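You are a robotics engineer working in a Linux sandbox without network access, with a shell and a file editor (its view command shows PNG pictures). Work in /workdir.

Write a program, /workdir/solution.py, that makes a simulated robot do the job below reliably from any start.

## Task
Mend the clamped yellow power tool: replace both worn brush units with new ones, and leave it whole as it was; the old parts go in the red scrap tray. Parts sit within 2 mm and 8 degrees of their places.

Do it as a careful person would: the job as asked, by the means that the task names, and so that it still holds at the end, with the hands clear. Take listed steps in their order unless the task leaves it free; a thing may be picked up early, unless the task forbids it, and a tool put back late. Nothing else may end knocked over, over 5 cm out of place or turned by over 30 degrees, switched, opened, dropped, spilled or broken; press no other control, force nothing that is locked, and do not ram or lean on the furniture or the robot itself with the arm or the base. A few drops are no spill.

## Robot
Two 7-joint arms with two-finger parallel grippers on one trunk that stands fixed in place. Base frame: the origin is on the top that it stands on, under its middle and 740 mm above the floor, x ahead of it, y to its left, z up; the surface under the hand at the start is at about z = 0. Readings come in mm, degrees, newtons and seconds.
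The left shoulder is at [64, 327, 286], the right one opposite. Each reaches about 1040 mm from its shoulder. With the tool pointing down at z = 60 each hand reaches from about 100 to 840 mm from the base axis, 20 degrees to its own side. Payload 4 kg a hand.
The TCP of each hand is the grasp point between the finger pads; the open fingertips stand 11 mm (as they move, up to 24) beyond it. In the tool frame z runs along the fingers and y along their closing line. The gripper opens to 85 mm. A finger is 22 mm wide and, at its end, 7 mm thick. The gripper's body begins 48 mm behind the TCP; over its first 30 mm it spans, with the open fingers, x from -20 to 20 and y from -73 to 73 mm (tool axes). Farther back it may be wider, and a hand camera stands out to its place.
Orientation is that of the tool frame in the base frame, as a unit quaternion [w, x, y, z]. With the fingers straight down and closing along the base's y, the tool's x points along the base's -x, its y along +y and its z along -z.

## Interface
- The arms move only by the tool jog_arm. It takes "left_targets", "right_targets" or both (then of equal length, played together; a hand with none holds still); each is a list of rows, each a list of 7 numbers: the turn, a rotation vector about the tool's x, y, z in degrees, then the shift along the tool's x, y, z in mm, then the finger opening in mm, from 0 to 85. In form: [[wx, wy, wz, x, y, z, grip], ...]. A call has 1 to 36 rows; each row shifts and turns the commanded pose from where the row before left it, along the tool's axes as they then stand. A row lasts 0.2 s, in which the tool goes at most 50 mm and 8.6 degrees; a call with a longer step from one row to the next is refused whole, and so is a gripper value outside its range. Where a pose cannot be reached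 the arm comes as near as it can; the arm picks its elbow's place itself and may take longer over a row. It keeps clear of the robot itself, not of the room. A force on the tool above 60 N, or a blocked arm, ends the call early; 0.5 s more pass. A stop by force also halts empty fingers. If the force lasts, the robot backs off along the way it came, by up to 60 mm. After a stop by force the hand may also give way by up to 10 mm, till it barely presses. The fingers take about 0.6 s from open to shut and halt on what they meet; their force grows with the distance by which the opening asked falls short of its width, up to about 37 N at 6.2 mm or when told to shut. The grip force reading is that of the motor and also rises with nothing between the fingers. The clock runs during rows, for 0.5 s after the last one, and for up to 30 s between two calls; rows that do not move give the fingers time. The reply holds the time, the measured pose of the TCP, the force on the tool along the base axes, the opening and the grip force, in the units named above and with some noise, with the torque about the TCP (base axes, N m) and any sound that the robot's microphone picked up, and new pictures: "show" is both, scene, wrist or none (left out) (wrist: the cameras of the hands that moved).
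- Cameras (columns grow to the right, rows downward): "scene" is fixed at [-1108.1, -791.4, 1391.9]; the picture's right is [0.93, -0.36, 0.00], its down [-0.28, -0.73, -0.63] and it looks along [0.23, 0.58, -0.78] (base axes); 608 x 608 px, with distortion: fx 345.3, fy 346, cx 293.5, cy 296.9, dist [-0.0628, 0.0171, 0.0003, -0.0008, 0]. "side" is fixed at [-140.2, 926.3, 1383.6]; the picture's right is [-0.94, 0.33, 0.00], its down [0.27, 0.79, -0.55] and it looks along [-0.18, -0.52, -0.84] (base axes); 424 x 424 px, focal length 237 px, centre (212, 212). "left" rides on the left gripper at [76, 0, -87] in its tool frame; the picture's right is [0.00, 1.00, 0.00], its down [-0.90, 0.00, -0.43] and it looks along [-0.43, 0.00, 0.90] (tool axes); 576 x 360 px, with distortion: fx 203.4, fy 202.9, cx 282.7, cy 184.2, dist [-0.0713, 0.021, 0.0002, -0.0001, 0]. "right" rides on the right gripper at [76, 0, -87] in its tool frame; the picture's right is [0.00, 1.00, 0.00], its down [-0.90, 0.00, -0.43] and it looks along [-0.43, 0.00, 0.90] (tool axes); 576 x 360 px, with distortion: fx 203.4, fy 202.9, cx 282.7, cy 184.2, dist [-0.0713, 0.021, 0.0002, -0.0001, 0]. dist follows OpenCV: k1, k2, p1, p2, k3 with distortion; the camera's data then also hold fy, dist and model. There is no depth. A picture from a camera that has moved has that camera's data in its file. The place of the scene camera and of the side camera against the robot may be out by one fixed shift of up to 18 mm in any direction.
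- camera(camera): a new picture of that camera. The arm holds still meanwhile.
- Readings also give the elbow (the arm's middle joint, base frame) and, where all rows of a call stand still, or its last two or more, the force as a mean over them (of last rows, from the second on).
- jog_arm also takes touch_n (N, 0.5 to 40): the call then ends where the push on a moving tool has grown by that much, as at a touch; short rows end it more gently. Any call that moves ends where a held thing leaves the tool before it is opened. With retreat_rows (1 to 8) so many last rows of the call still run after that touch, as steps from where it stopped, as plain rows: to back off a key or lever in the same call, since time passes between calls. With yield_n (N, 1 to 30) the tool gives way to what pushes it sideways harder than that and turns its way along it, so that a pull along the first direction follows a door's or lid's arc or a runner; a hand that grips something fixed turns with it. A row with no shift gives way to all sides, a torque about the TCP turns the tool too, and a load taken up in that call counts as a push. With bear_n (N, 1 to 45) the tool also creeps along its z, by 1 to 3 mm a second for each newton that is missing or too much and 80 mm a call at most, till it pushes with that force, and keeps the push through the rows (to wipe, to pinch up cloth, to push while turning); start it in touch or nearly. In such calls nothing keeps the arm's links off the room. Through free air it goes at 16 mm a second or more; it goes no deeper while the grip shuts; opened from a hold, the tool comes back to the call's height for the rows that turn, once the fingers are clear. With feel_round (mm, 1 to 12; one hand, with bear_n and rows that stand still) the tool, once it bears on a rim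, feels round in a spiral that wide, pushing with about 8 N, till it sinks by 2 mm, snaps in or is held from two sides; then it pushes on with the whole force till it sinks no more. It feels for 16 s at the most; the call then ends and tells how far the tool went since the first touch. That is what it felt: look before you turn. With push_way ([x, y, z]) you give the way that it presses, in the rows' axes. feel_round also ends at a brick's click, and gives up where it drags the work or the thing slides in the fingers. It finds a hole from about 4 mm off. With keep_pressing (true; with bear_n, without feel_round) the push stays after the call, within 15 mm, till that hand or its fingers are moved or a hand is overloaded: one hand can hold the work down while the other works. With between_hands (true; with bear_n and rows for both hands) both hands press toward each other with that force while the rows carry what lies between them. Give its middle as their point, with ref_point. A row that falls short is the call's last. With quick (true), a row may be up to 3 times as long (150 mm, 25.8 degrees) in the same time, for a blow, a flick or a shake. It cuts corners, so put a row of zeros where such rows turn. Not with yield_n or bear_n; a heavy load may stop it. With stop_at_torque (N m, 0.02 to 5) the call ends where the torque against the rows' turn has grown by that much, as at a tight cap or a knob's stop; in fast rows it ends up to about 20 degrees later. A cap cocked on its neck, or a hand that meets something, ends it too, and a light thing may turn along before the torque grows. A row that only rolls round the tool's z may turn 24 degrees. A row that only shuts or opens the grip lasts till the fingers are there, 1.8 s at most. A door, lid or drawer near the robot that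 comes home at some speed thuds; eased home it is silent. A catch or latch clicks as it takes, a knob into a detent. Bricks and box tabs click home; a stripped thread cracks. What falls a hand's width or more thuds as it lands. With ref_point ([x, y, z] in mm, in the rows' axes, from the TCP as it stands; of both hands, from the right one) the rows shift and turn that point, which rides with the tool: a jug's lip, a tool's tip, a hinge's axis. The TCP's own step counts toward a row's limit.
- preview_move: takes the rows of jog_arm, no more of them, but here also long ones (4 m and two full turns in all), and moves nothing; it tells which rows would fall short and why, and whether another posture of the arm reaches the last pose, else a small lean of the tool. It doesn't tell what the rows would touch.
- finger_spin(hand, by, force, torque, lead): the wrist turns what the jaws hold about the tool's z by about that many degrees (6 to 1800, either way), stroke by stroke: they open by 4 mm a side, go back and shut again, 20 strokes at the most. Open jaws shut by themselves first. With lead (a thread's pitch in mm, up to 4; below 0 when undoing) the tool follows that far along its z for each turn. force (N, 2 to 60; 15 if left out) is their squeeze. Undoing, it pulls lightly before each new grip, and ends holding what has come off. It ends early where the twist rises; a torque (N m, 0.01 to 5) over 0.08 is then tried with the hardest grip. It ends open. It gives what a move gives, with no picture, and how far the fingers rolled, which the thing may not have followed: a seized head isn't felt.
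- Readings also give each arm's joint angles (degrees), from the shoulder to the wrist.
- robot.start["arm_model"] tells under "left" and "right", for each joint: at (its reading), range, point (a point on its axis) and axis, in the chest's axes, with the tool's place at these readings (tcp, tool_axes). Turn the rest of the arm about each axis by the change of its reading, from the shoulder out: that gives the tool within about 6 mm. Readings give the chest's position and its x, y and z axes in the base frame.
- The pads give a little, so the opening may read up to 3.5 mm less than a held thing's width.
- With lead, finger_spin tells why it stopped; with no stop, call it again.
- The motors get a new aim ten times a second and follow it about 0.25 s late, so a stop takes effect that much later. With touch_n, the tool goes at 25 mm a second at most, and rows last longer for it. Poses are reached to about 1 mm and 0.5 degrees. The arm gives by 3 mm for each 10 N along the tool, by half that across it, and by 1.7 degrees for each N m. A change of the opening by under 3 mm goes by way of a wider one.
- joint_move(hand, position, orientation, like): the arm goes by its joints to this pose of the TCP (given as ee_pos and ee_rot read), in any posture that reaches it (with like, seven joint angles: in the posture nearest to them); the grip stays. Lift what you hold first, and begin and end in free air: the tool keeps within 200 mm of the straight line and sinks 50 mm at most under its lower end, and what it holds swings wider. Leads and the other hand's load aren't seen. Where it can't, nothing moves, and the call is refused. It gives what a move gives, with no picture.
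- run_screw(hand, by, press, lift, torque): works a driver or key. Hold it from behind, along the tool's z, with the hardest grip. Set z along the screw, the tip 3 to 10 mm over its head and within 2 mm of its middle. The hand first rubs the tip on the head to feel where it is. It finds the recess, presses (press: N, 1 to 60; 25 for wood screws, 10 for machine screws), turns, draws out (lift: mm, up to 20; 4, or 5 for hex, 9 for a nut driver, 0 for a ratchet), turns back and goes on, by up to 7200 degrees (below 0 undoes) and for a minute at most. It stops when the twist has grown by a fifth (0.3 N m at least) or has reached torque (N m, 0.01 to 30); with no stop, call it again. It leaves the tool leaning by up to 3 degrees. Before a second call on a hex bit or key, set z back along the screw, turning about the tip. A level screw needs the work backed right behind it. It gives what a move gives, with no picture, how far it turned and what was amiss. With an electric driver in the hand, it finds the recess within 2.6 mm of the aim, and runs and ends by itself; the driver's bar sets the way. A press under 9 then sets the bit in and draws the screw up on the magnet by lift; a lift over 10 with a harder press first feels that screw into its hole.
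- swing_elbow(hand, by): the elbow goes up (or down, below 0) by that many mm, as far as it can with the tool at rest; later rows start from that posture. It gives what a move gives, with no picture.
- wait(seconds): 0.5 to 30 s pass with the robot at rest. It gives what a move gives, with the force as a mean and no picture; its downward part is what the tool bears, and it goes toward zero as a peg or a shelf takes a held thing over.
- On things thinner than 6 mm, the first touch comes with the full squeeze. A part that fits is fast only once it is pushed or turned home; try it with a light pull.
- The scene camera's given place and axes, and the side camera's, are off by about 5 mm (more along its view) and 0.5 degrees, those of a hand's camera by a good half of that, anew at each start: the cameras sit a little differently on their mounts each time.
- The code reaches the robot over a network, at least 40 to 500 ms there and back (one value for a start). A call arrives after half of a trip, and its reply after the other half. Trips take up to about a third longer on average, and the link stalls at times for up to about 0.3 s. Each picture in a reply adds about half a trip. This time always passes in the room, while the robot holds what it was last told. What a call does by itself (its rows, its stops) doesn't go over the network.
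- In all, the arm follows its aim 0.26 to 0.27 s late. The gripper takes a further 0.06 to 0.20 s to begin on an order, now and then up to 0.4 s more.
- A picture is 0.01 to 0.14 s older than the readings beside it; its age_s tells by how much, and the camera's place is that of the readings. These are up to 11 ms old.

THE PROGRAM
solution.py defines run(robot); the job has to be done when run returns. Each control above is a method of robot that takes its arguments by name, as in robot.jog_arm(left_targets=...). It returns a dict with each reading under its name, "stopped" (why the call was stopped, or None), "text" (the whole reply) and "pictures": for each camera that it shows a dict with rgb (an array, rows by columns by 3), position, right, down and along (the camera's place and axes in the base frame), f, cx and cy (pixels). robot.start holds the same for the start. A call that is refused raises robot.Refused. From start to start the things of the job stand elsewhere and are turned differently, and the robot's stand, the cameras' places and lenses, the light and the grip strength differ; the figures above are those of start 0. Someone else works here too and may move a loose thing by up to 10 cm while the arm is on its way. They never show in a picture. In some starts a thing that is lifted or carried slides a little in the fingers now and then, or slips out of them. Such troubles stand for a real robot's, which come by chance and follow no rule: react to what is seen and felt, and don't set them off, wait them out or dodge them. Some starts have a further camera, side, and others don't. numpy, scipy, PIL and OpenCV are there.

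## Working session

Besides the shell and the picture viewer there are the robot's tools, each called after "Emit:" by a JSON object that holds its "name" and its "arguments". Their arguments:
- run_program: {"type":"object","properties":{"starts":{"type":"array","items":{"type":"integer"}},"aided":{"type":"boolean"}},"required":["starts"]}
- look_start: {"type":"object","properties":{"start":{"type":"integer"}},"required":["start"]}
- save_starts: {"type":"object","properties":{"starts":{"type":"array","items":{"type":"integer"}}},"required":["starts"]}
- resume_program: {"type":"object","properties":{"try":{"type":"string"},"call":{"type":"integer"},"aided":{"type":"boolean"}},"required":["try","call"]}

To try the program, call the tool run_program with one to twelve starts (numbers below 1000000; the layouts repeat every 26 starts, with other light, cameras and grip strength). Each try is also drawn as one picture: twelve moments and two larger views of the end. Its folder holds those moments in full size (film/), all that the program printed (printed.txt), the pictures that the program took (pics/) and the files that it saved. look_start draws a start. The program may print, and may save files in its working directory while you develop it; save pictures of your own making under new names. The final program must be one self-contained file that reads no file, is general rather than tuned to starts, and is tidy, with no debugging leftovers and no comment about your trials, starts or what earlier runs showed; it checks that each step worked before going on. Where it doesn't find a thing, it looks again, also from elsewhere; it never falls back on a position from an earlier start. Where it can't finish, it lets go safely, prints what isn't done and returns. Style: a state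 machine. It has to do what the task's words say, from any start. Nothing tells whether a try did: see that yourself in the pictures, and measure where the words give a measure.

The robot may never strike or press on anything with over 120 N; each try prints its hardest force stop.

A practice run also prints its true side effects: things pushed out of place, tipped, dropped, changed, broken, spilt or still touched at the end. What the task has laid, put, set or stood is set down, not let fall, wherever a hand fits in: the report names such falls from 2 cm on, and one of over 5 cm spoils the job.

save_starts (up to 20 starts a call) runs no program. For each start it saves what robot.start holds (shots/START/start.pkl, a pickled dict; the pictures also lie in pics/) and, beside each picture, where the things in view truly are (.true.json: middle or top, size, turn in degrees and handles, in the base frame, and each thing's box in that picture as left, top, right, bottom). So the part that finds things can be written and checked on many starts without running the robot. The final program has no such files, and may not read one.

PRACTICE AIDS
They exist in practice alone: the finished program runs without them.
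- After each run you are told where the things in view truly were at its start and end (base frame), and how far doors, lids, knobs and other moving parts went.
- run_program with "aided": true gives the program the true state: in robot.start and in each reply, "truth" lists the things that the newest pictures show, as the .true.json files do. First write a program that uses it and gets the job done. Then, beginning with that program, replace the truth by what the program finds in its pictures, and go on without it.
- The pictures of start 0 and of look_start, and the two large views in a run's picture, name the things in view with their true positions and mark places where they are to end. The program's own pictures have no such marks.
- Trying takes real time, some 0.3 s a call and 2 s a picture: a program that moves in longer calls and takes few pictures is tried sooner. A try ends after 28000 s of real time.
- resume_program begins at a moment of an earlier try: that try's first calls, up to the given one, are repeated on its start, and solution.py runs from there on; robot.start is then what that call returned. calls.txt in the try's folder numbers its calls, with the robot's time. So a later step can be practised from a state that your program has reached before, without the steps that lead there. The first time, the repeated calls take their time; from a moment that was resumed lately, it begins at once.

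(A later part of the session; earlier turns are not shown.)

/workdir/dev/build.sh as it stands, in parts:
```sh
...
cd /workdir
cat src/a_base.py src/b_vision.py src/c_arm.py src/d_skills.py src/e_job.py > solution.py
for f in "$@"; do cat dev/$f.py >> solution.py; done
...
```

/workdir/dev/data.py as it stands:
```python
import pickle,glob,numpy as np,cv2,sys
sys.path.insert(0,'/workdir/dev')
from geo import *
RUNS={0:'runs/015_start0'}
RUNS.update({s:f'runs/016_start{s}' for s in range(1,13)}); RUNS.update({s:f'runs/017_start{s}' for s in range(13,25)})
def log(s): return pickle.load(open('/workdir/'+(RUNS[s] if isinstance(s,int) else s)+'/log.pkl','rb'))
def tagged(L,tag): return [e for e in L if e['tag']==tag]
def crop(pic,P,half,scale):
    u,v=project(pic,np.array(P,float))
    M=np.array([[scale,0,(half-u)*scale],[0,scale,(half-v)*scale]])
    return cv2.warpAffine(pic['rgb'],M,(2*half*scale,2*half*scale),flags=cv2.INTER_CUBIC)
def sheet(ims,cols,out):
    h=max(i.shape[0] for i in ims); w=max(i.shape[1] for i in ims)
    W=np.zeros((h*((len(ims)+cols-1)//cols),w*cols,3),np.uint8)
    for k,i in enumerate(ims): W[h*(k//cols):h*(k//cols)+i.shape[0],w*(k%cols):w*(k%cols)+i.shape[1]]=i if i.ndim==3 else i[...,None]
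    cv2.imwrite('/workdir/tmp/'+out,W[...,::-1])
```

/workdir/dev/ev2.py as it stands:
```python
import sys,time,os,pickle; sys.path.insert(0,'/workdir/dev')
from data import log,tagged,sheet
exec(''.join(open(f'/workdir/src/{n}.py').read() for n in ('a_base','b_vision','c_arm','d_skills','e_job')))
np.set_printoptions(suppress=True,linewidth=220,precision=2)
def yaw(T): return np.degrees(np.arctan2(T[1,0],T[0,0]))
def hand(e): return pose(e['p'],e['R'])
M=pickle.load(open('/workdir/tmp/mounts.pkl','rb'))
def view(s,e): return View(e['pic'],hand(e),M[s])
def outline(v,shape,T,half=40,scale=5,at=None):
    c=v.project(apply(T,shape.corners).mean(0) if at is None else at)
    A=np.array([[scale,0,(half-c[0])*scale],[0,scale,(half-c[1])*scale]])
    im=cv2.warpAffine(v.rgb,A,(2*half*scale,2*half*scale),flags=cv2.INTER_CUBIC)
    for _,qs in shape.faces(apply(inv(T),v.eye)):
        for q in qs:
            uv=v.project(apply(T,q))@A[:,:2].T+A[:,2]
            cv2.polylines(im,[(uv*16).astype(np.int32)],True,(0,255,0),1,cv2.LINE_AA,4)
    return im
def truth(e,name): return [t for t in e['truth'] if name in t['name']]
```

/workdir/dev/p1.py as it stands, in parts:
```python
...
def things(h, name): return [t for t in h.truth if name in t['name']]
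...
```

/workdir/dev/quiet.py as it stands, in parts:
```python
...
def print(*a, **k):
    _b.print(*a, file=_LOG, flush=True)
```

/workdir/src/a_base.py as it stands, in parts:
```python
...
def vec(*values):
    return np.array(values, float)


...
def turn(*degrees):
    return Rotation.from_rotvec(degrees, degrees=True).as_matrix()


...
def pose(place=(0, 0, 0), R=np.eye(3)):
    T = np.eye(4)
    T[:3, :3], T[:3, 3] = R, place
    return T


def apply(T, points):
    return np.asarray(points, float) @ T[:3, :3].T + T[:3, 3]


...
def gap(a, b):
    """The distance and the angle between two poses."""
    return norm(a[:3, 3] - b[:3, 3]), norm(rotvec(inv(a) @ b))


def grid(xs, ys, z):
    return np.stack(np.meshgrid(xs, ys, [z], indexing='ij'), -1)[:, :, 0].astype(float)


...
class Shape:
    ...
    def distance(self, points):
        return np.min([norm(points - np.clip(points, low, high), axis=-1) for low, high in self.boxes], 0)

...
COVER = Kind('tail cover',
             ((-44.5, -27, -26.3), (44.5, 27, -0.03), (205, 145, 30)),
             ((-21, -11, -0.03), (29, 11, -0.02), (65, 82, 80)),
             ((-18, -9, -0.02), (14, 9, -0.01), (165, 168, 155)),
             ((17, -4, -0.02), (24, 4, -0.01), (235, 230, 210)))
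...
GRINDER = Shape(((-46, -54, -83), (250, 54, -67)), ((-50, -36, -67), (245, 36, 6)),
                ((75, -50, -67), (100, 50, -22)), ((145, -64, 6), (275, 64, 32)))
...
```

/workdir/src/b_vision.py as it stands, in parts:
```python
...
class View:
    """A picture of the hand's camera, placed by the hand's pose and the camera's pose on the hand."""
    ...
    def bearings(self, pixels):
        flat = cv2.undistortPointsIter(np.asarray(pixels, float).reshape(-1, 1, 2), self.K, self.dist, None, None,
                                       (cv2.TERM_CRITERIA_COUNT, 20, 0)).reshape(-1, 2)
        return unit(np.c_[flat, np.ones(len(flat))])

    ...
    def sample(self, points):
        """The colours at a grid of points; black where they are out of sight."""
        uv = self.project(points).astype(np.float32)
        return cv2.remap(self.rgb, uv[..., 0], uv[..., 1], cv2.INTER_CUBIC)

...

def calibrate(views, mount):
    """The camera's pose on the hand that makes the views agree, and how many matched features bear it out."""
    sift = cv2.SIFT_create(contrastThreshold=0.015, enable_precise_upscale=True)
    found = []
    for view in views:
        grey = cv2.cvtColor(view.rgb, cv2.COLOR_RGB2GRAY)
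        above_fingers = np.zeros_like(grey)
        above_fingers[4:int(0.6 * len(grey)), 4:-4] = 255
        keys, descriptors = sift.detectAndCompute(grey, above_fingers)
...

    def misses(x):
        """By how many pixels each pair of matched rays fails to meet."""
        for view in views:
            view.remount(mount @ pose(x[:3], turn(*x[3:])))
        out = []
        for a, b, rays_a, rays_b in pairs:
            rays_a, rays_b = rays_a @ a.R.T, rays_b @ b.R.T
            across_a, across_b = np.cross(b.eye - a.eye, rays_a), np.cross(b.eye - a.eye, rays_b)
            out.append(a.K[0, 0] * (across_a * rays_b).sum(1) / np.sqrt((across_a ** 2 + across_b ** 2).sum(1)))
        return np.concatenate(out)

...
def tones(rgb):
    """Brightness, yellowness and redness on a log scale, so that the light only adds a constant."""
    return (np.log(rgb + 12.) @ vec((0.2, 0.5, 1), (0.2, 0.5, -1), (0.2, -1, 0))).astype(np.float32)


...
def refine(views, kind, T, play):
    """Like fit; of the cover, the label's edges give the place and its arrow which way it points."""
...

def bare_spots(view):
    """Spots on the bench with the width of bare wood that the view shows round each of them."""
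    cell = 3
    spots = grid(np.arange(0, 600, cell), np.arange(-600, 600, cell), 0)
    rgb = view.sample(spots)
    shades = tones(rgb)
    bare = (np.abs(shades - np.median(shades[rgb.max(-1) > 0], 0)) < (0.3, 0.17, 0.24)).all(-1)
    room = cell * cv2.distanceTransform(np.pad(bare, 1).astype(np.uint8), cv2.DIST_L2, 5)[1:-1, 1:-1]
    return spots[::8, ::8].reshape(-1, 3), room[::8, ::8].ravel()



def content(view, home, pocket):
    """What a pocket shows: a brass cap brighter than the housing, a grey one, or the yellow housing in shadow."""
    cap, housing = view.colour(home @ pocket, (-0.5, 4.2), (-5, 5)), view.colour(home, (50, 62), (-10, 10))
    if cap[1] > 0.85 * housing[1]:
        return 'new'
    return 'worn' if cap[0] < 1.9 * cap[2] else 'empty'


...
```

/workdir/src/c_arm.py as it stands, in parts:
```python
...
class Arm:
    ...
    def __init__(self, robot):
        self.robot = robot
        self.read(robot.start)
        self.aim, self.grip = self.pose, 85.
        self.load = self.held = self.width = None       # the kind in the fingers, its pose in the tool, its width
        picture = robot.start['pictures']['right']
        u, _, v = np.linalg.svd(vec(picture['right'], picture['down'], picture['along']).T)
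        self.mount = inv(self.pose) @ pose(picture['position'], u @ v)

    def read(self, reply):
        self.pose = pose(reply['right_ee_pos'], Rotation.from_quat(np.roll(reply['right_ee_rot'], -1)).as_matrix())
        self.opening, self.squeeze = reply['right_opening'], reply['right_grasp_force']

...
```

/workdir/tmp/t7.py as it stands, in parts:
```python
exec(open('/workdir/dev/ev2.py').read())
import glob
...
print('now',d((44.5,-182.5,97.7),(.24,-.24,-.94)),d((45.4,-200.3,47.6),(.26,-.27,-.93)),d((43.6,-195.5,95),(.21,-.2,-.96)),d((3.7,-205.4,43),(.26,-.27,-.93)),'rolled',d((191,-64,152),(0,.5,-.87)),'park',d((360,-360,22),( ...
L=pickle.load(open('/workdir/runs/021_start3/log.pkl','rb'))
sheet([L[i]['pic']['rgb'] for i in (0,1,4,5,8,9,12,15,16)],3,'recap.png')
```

View /workdir/tmp/recap.png

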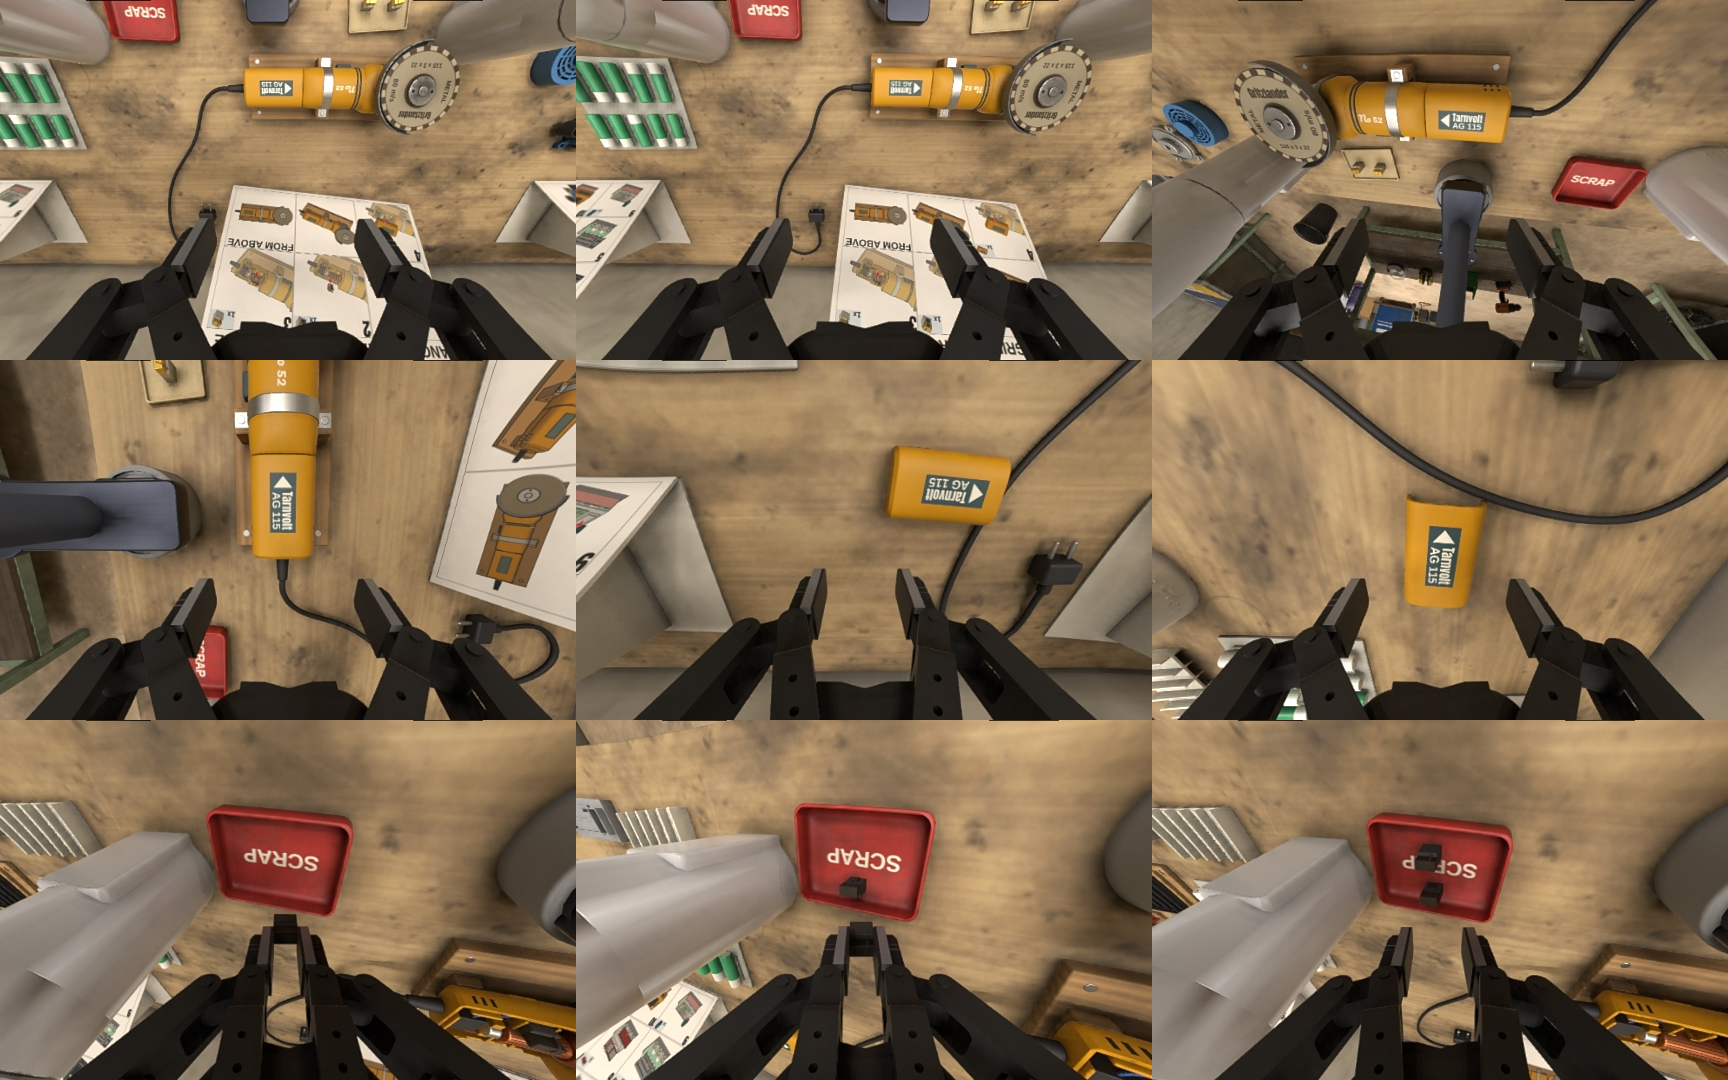

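```bash
cd /workdir; python3 - <<'EOF'
p='src/b_vision.py'; s=open(p).read()
a=s.index("def calibrate(views, mount):"); b=s.index("    def misses(x):")
s=s[:a]+'''def matched(views):
    """For each two views that overlap: both of them, and the bearings in each of the features that they share."""
    sift = cv2.SIFT_create(contrastThreshold=0.015, enable_precise_upscale=True)
    found = []
    for view in views:
        keys, descriptors = sift.detectAndCompute(cv2.cvtColor(view.rgb, cv2.COLOR_RGB2GRAY), None)
        if len(keys) > 1:
            found.append((view, view.bearings([key.pt for key in keys]), descriptors))
    pairs = []
    for (a, rays_a, of_a), (b, rays_b, of_b) in itertools.combinations(found, 2):
        good = [m for m, rival in cv2.BFMatcher().knnMatch(of_a, of_b, k=2) if m.distance < 0.7 * rival.distance]
        rays_a, rays_b = rays_a[[m.queryIdx for m in good]], rays_b[[m.trainIdx for m in good]]
        off_hand = norm(rays_a - rays_b, axis=1) > 0.02
        if off_hand.sum() >= 5 and norm(a.eye - b.eye) > 25:
            pairs.append((a, b, rays_a[off_hand], rays_b[off_hand]))
    return pairs


def triangulate(pairs):
    """The places of the features whose rays meet."""
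    points = [np.empty((0, 3))]
    for a, b, rays_a, rays_b in pairs:
        rays_a, rays_b = rays_a @ a.R.T, rays_b @ b.R.T
        normal = np.cross(rays_a, rays_b)
        spread = norm(normal, axis=1) + 1e-9
        far = (np.cross(b.eye - a.eye, rays_b) * normal).sum(1) / spread ** 2
        good = (spread > 0.1) & (np.abs(normal @ (b.eye - a.eye)) / spread < 0.004 * far)
        points.append(a.eye + far[good, None] * rays_a[good])
    return np.concatenate(points)


def calibrate(views, pairs, mount):
    """The camera's pose on the hand that makes the views agree, and how many matched features bear it out."""
    if not pairs:
        return mount, 0

'''+s[b:]
open(p,'w').write(s)
EOF
cat > tmp/t8.py <<'EOF'
exec(open('/workdir/dev/ev2.py').read())
from scipy.spatial import cKDTree
import matplotlib; matplotlib.use('Agg'); import matplotlib.pyplot as plt
fig,ax=plt.subplots(2,3,figsize=(18,11))
HOME=pose((150.99,5.73,82.44),turn(0,0,90))
for a,s in zip(ax.ravel(),('runs/021_start3',6,14,20,2,22)):
    L=log(s)[:7]
    m0=L[0].get('mount') if isinstance(s,str) else None
    if m0 is None:
        pic=L[0]['pic']; u,_,v=np.linalg.svd(vec(pic['right'],pic['down'],pic['along']).T); m0=inv(hand(L[0]))@pose(pic['position'],u@v)
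    vs=[View(e['pic'],hand(e),m0) for e in L]
    pairs=matched(vs); m,n=calibrate(vs,pairs,m0); P=triangulate(pairs)
    T,q=refine(vs[2:],COVER,HOME,(4,4,3,0,0,3))
    print(s,n,len(P),T[:3,3],yaw(T),q,'' if isinstance(s,str) else gap(m,M[s]))
    P=P[(P[:,2]>15)&(P[:,2]<400)]
    d=cKDTree(P).query(P,4)[0][:,-1]
    a.scatter(P[d<30,1],P[d<30,0],c=P[d<30,2],s=8,vmin=0,vmax=260,cmap='jet'); a.scatter(P[d>=30,1],P[d>=30,0],c='k',marker='x',s=10)
    a.set_xlim(-650,650); a.set_ylim(650,-150); a.set_aspect('equal'); a.set_title(str(s)+str([(t['centre'],t['yaw']) for t in truth(L[0],'leaflet')]))
plt.tight_layout(); plt.savefig('/workdir/tmp/recap.png',dpi=80)
EOF
python3 tmp/t8.py
```

```text
Traceback (most recent call last):
  File "/workdir/tmp/t8.py", line 3, in <module>
    import matplotlib; matplotlib.use('Agg'); import matplotlib.pyplot as plt
    ^^^^^^^^^^^^^^^^^
ModuleNotFoundError: No module named 'matplotlib'
```

View /workdir/tmp/recap.png

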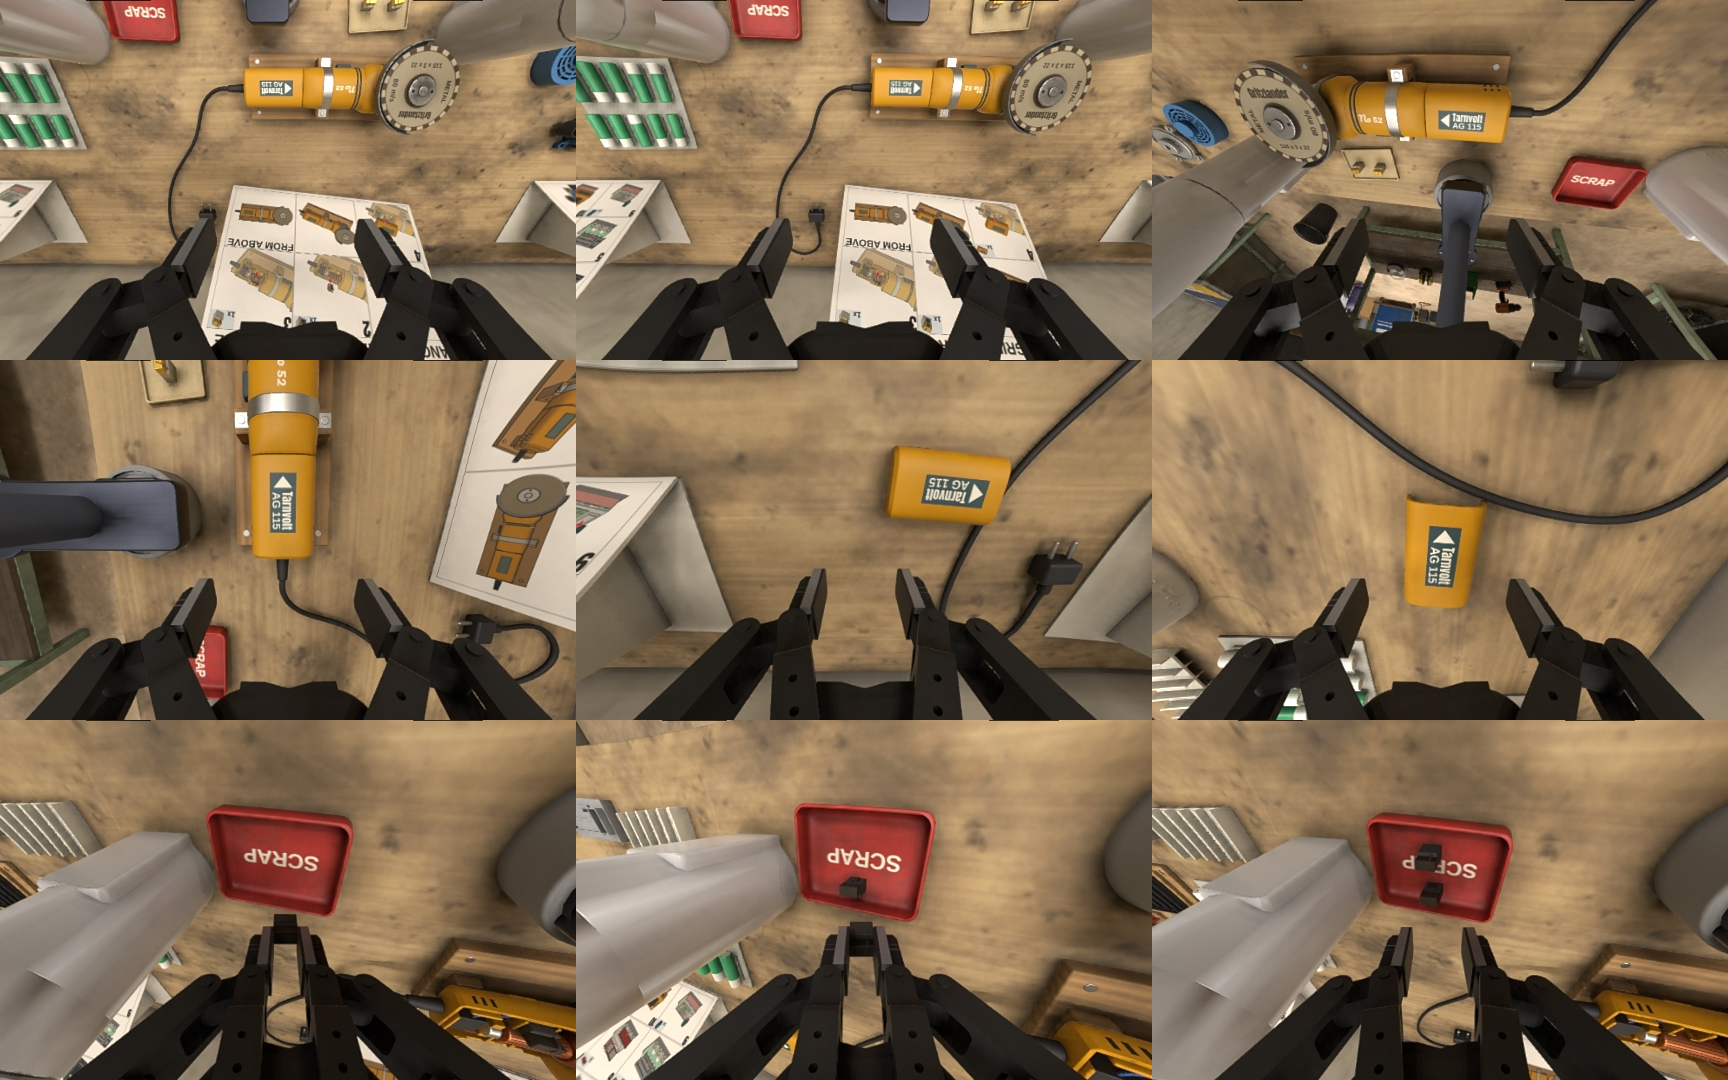

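```bash
cd /workdir; cat > tmp/t8.py <<'EOF'
exec(open('/workdir/dev/ev2.py').read())
from scipy.spatial import cKDTree
HOME=pose((150.99,5.73,82.44),turn(0,0,90))
def cmap(P,keep,L):
    im=np.full((400,650,3),255,np.uint8); px=lambda p:(int((p[1]+650)/2),int((p[0]+150)/2))
    for e in L:
      for t in truth(e,'grinder leaflet')[:1]:
        R=turn(0,0,t['yaw']); c=np.array([px(vec(*t['centre'])+R@vec(a*t['size'][0]/2,b*t['size'][1]/2,0)) for a,b in((1,1),(1,-1),(-1,-1),(-1,1))]); cv2.polylines(im,[c.astype(np.int32)],True,(0,0,0))
    for lo,hi in GRINDER.boxes: cv2.rectangle(im,px(apply(HOME,lo)),px(apply(HOME,hi)),(150,150,150))
    for p,k in zip(P,keep):
        c=cv2.applyColorMap(np.uint8([[min(p[2],255)]]),cv2.COLORMAP_JET)[0,0][::-1].tolist()
        cv2.circle(im,px(p),2,c,-1) if k else cv2.drawMarker(im,px(p),c,cv2.MARKER_TILTED_CROSS,5)
    cv2.rectangle(im,(0,0),(649,399),(0,0,0)); return im
if __name__=='__main__':
  ims=[]
  for s in ('runs/021_start3',6,14,20,2,22):
    L=log(s)[:7]
    pic=L[0]['pic']; u,_,v=np.linalg.svd(vec(pic['right'],pic['down'],pic['along']).T); m0=inv(hand(L[0]))@pose(pic['position'],u@v)
    if 'mount' in L[0]: m0=L[0]['mount']
    vs=[View(e['pic'],hand(e),m0) for e in L]
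    pairs=matched(vs); m,n=calibrate(vs,pairs,m0); P=triangulate(pairs)
    T,q=refine(vs[2:],COVER,HOME,(4,4,3,0,0,3))
    print(s,n,len(P),T[:3,3],yaw(T),q,'' if isinstance(s,str) else gap(m,M[s]))
    P=P[(P[:,2]>15)&(P[:,2]<400)]
    ims.append(cmap(P,cKDTree(P).query(P,4)[0][:,-1]<30,L))
  sheet(ims,3,'recap.png')
EOF
python3 tmp/t8.py
```

```text
runs/021_start3 2039 1818 [150.91   5.75  82.01] 89.94621069945639 0.9725780436749905 
6 687 689 [151.06   5.79  82.24] 90.10029307333669 0.9752347387392378 (np.float64(0.02962238680213741), np.float64(0.02202676775825381))
14 950 966 [151.     5.73  82.49] 89.98472058639986 0.9825122227004816 (np.float64(0.09389253826315024), np.float64(0.03240912093545249))
20 1340 1334 [151.08   5.61  82.53] 89.93505634993997 0.9837900201487206 (np.float64(0.1999832017708019), np.float64(0.044978459433846874))
2 1001 1000 [150.97   5.65  82.36] 90.00993565413232 0.9784801878678218 (np.float64(0.1260174563177781), np.float64(0.027504590590612978))
22 1007 1006 [151.04   5.82  82.6 ] 89.93426618815982 0.959858248997438 (np.float64(0.19187535787109675), np.float64(0.015851468324992662))
```

View /workdir/tmp/recap.png

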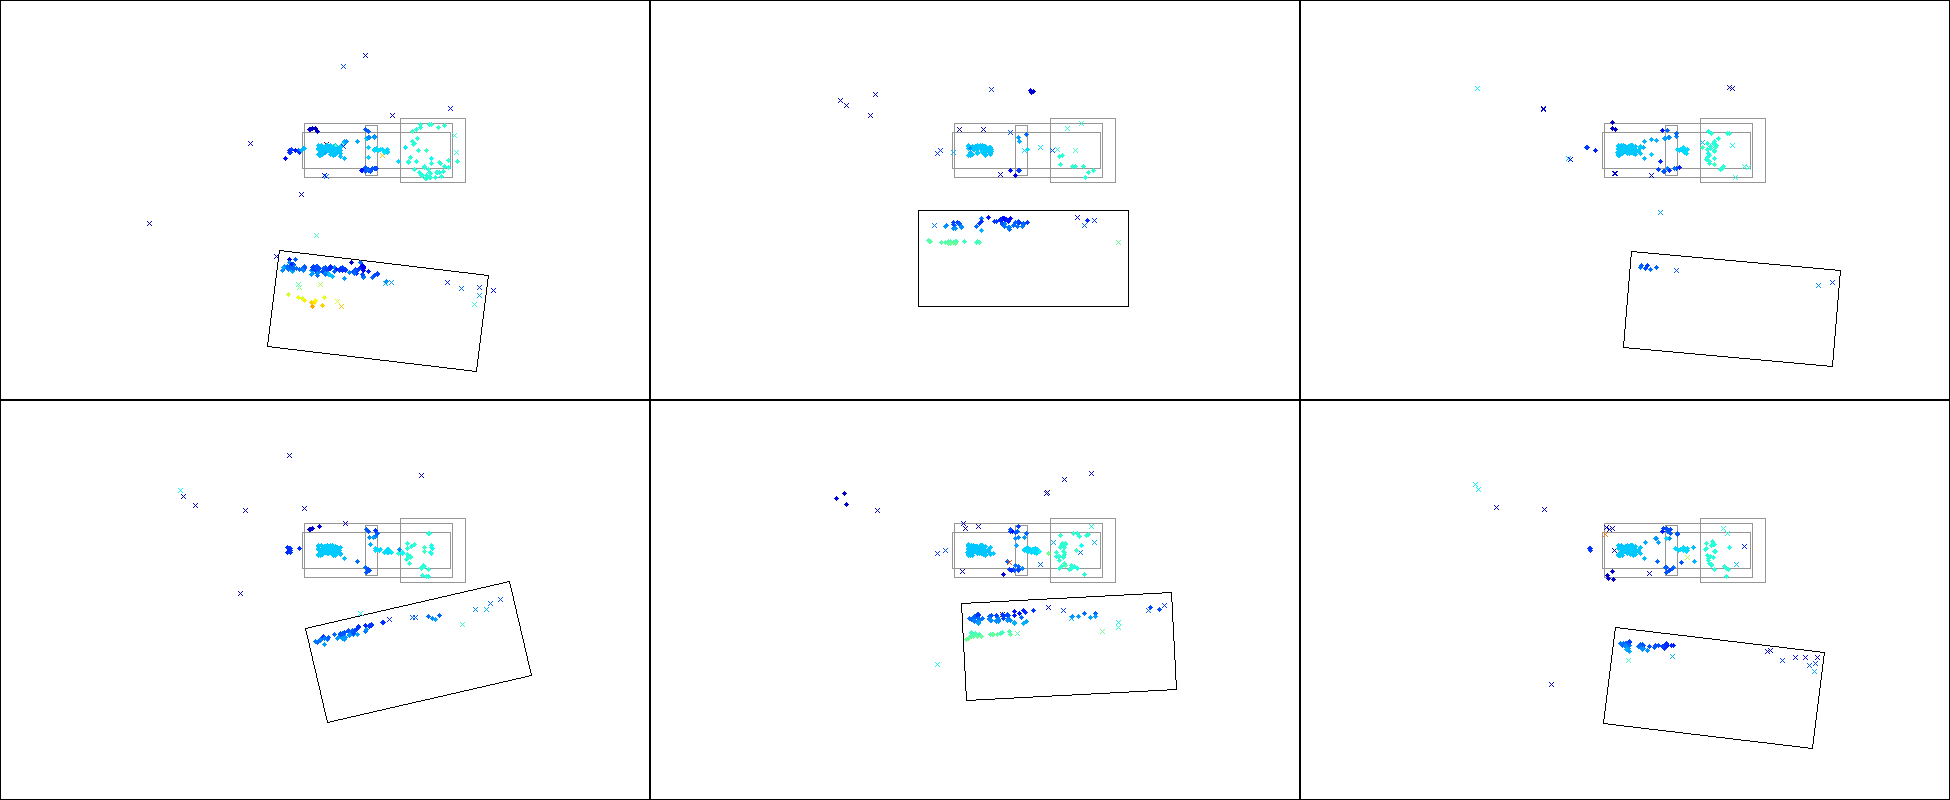

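```bash
cd /workdir; python3 - <<'EOF'
p='src/b_vision.py'; s=open(p).read()
a=s.index("def triangulate(pairs):"); b=s.index("def calibrate(")
s=s[:a]+s[b:]
s=s.replace('''def calibrate(views, pairs, mount):
    """The camera's pose on the hand that makes the views agree, and how many matched features bear it out."""
''','''def calibrate(views, mount):
    """The camera's pose on the hand that makes the views agree, and how many matched features bear it out."""
    pairs = matched(views)
''')
a=s.index("def bare_spots(view):"); b=s.index("def content(")
s=s[:a]+'''class Bench:
    """What views from high above tell of the bench ahead of the robot's feet."""

    CELL = 3
    SPOTS = grid(np.arange(150, 660, CELL), np.arange(-660, 660, CELL), 0)

    def __init__(self, views, home):
        bare = wooden = grinder = False
        for view in views:
            rgb = view.sample(self.SPOTS)
            shades = tones(rgb)
            alike = np.abs(shades - np.median(shades[:70, 100:-100], (0, 1))) < (0.3, 0.17, 0.24)
            bare, wooden = bare | alike.all(-1), wooden | alike[..., 1:].all(-1)
            for share in np.linspace(0, 0.27, 8):
                grinder = grinder | (GRINDER.distance(apply(inv(home), self.SPOTS + share * (view.eye - self.SPOTS))) < 8)
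        self.room = self.depth(np.pad(bare, 1))[1:-1, 1:-1]         # the width of bare wood round each spot
        open_bench = self.depth(self.depth(wooden | grinder) < 12) < 12
        large = self.depth(self.depth(~open_bench) < 45) < 55
        self.height = np.minimum(4 * self.depth(large), 290)        # how tall the large things on it may be

    def depth(self, mask):
        return self.CELL * cv2.distanceTransform(mask.astype(np.uint8), cv2.DIST_L2, 5)

    def clearance(self, points):
        """How far points keep above the large things."""
        cells = ((points - self.SPOTS[0, 0])[..., :2] // self.CELL).astype(int)
        height = self.height[tuple(np.clip(cells, 0, np.subtract(self.height.shape, 1)).T)] * (cells[..., 0] >= 0)
        return np.where(height > 0, points[..., 2] - height, np.inf).min()


'''+s[b:]
open(p,'w').write(s)
EOF
cat > tmp/t8.py <<'EOF'
exec(open('/workdir/dev/ev2.py').read())
HOME=pose((150.99,5.73,82.44),turn(0,0,90))
ims=[]
for s in ('runs/021_start3',6,14,20,2,22,1,4,13):
    L=log(s)[:7]
    vs=[View(e['pic'],hand(e),e['mount']) for e in L[:2]] if isinstance(s,str) else [view(s,L[0])]
    t0=time.time(); B=Bench(vs,HOME); 
    im=vs[0].sample(B.SPOTS).copy(); H=B.height
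    col=cv2.applyColorMap((H*255/290).astype(np.uint8),cv2.COLORMAP_JET)[...,::-1]
    im[H>0]=(im[H>0]*0.5+col[H>0]*0.5).astype(np.uint8); im[B.room>75,1]=255
    ims.append(cv2.resize(im,None,fx=1.45,fy=1.45))
print(time.time()-t0)
sheet(ims,3,'recap.png')
EOF
python3 tmp/t8.py
```

```text
0.14753222465515137
```

View /workdir/tmp/recap.png

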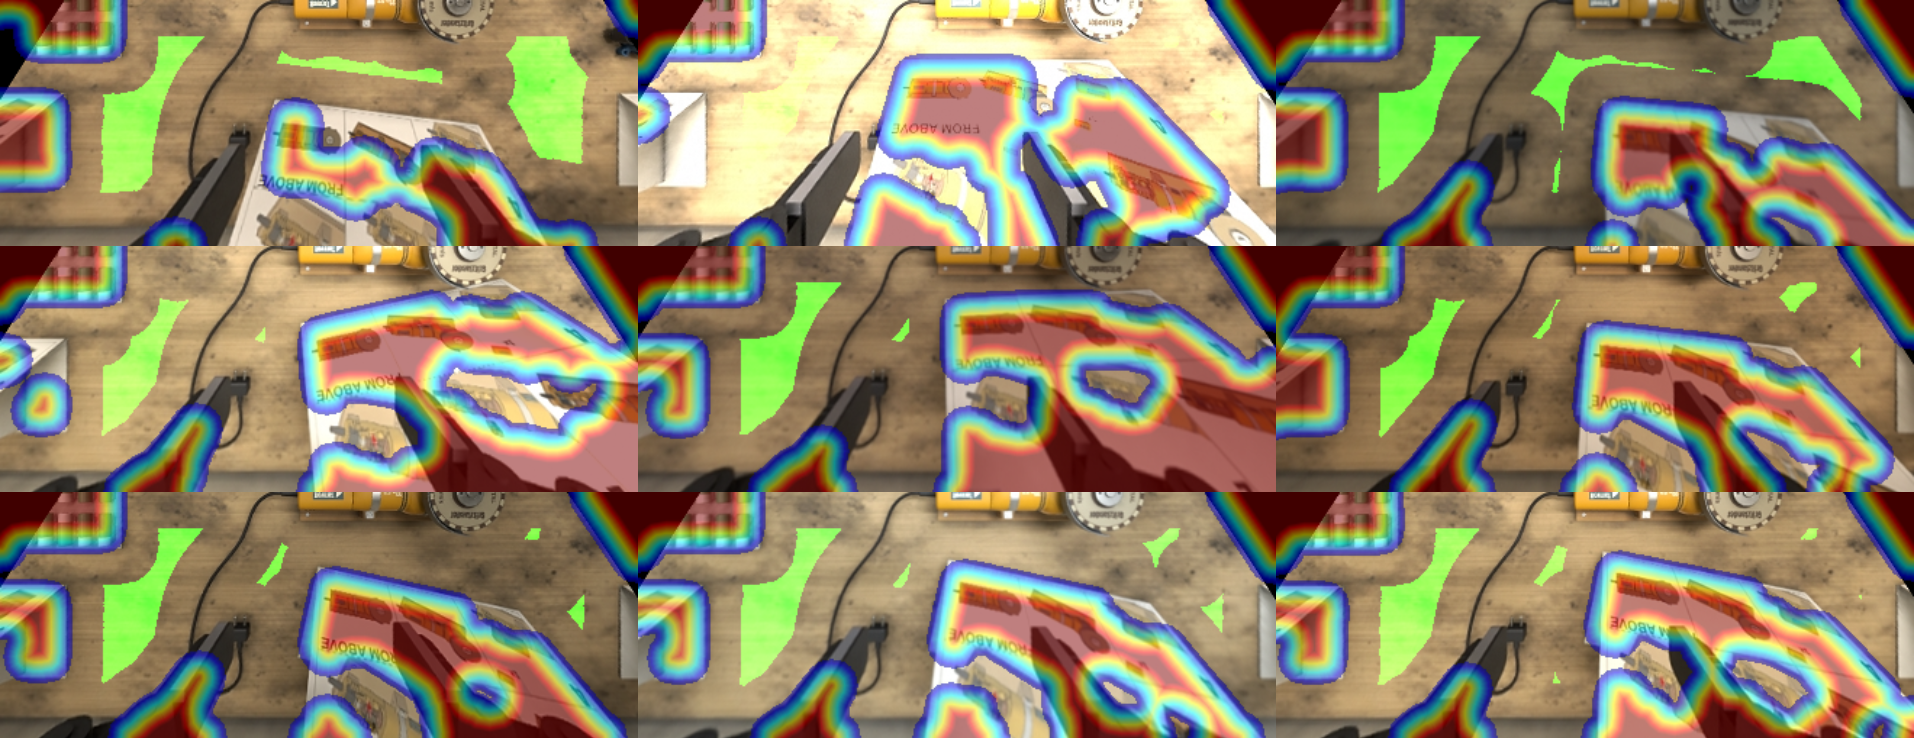

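```bash
cd /workdir; python3 - <<'EOF'
p='src/b_vision.py'; s=open(p).read()
a=s.index("    def __init__(self, views, home):"); b=s.index("    def depth(self, mask):")
s=s[:a]+'''    def __init__(self, views, home):
        bare = known = False
        for view in views:
            shades = tones(view.sample(self.SPOTS))
            unlike = np.abs(shades - np.median(shades[:70, 100:-100], (0, 1)))
            bare |= (unlike < (0.3, 0.17, 0.24)).all(-1)
            known |= (unlike < (0.55, 0.12, 0.2)).all(-1)
            for share in np.linspace(0, 0.27, 8):
                known |= GRINDER.distance(apply(inv(home), self.SPOTS + share * (view.eye - self.SPOTS))) < 8
        areas = cv2.connectedComponents(np.uint8(self.depth(known) > 12))[1]
        open_bench = self.depth((areas == 0) | ~np.isin(areas, areas[0])) < 14
        large = self.depth(self.depth(~open_bench) < 45) < 55
        self.height = np.minimum(4 * self.depth(large), 290)        # how tall the large things on it may be
        self.room = self.depth(np.pad(bare, 1))[1:-1, 1:-1]         # the width of bare wood round each spot

'''+s[b:]
open(p,'w').write(s)
EOF
python3 tmp/t8.py
```

```text
0.15064644813537598
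```

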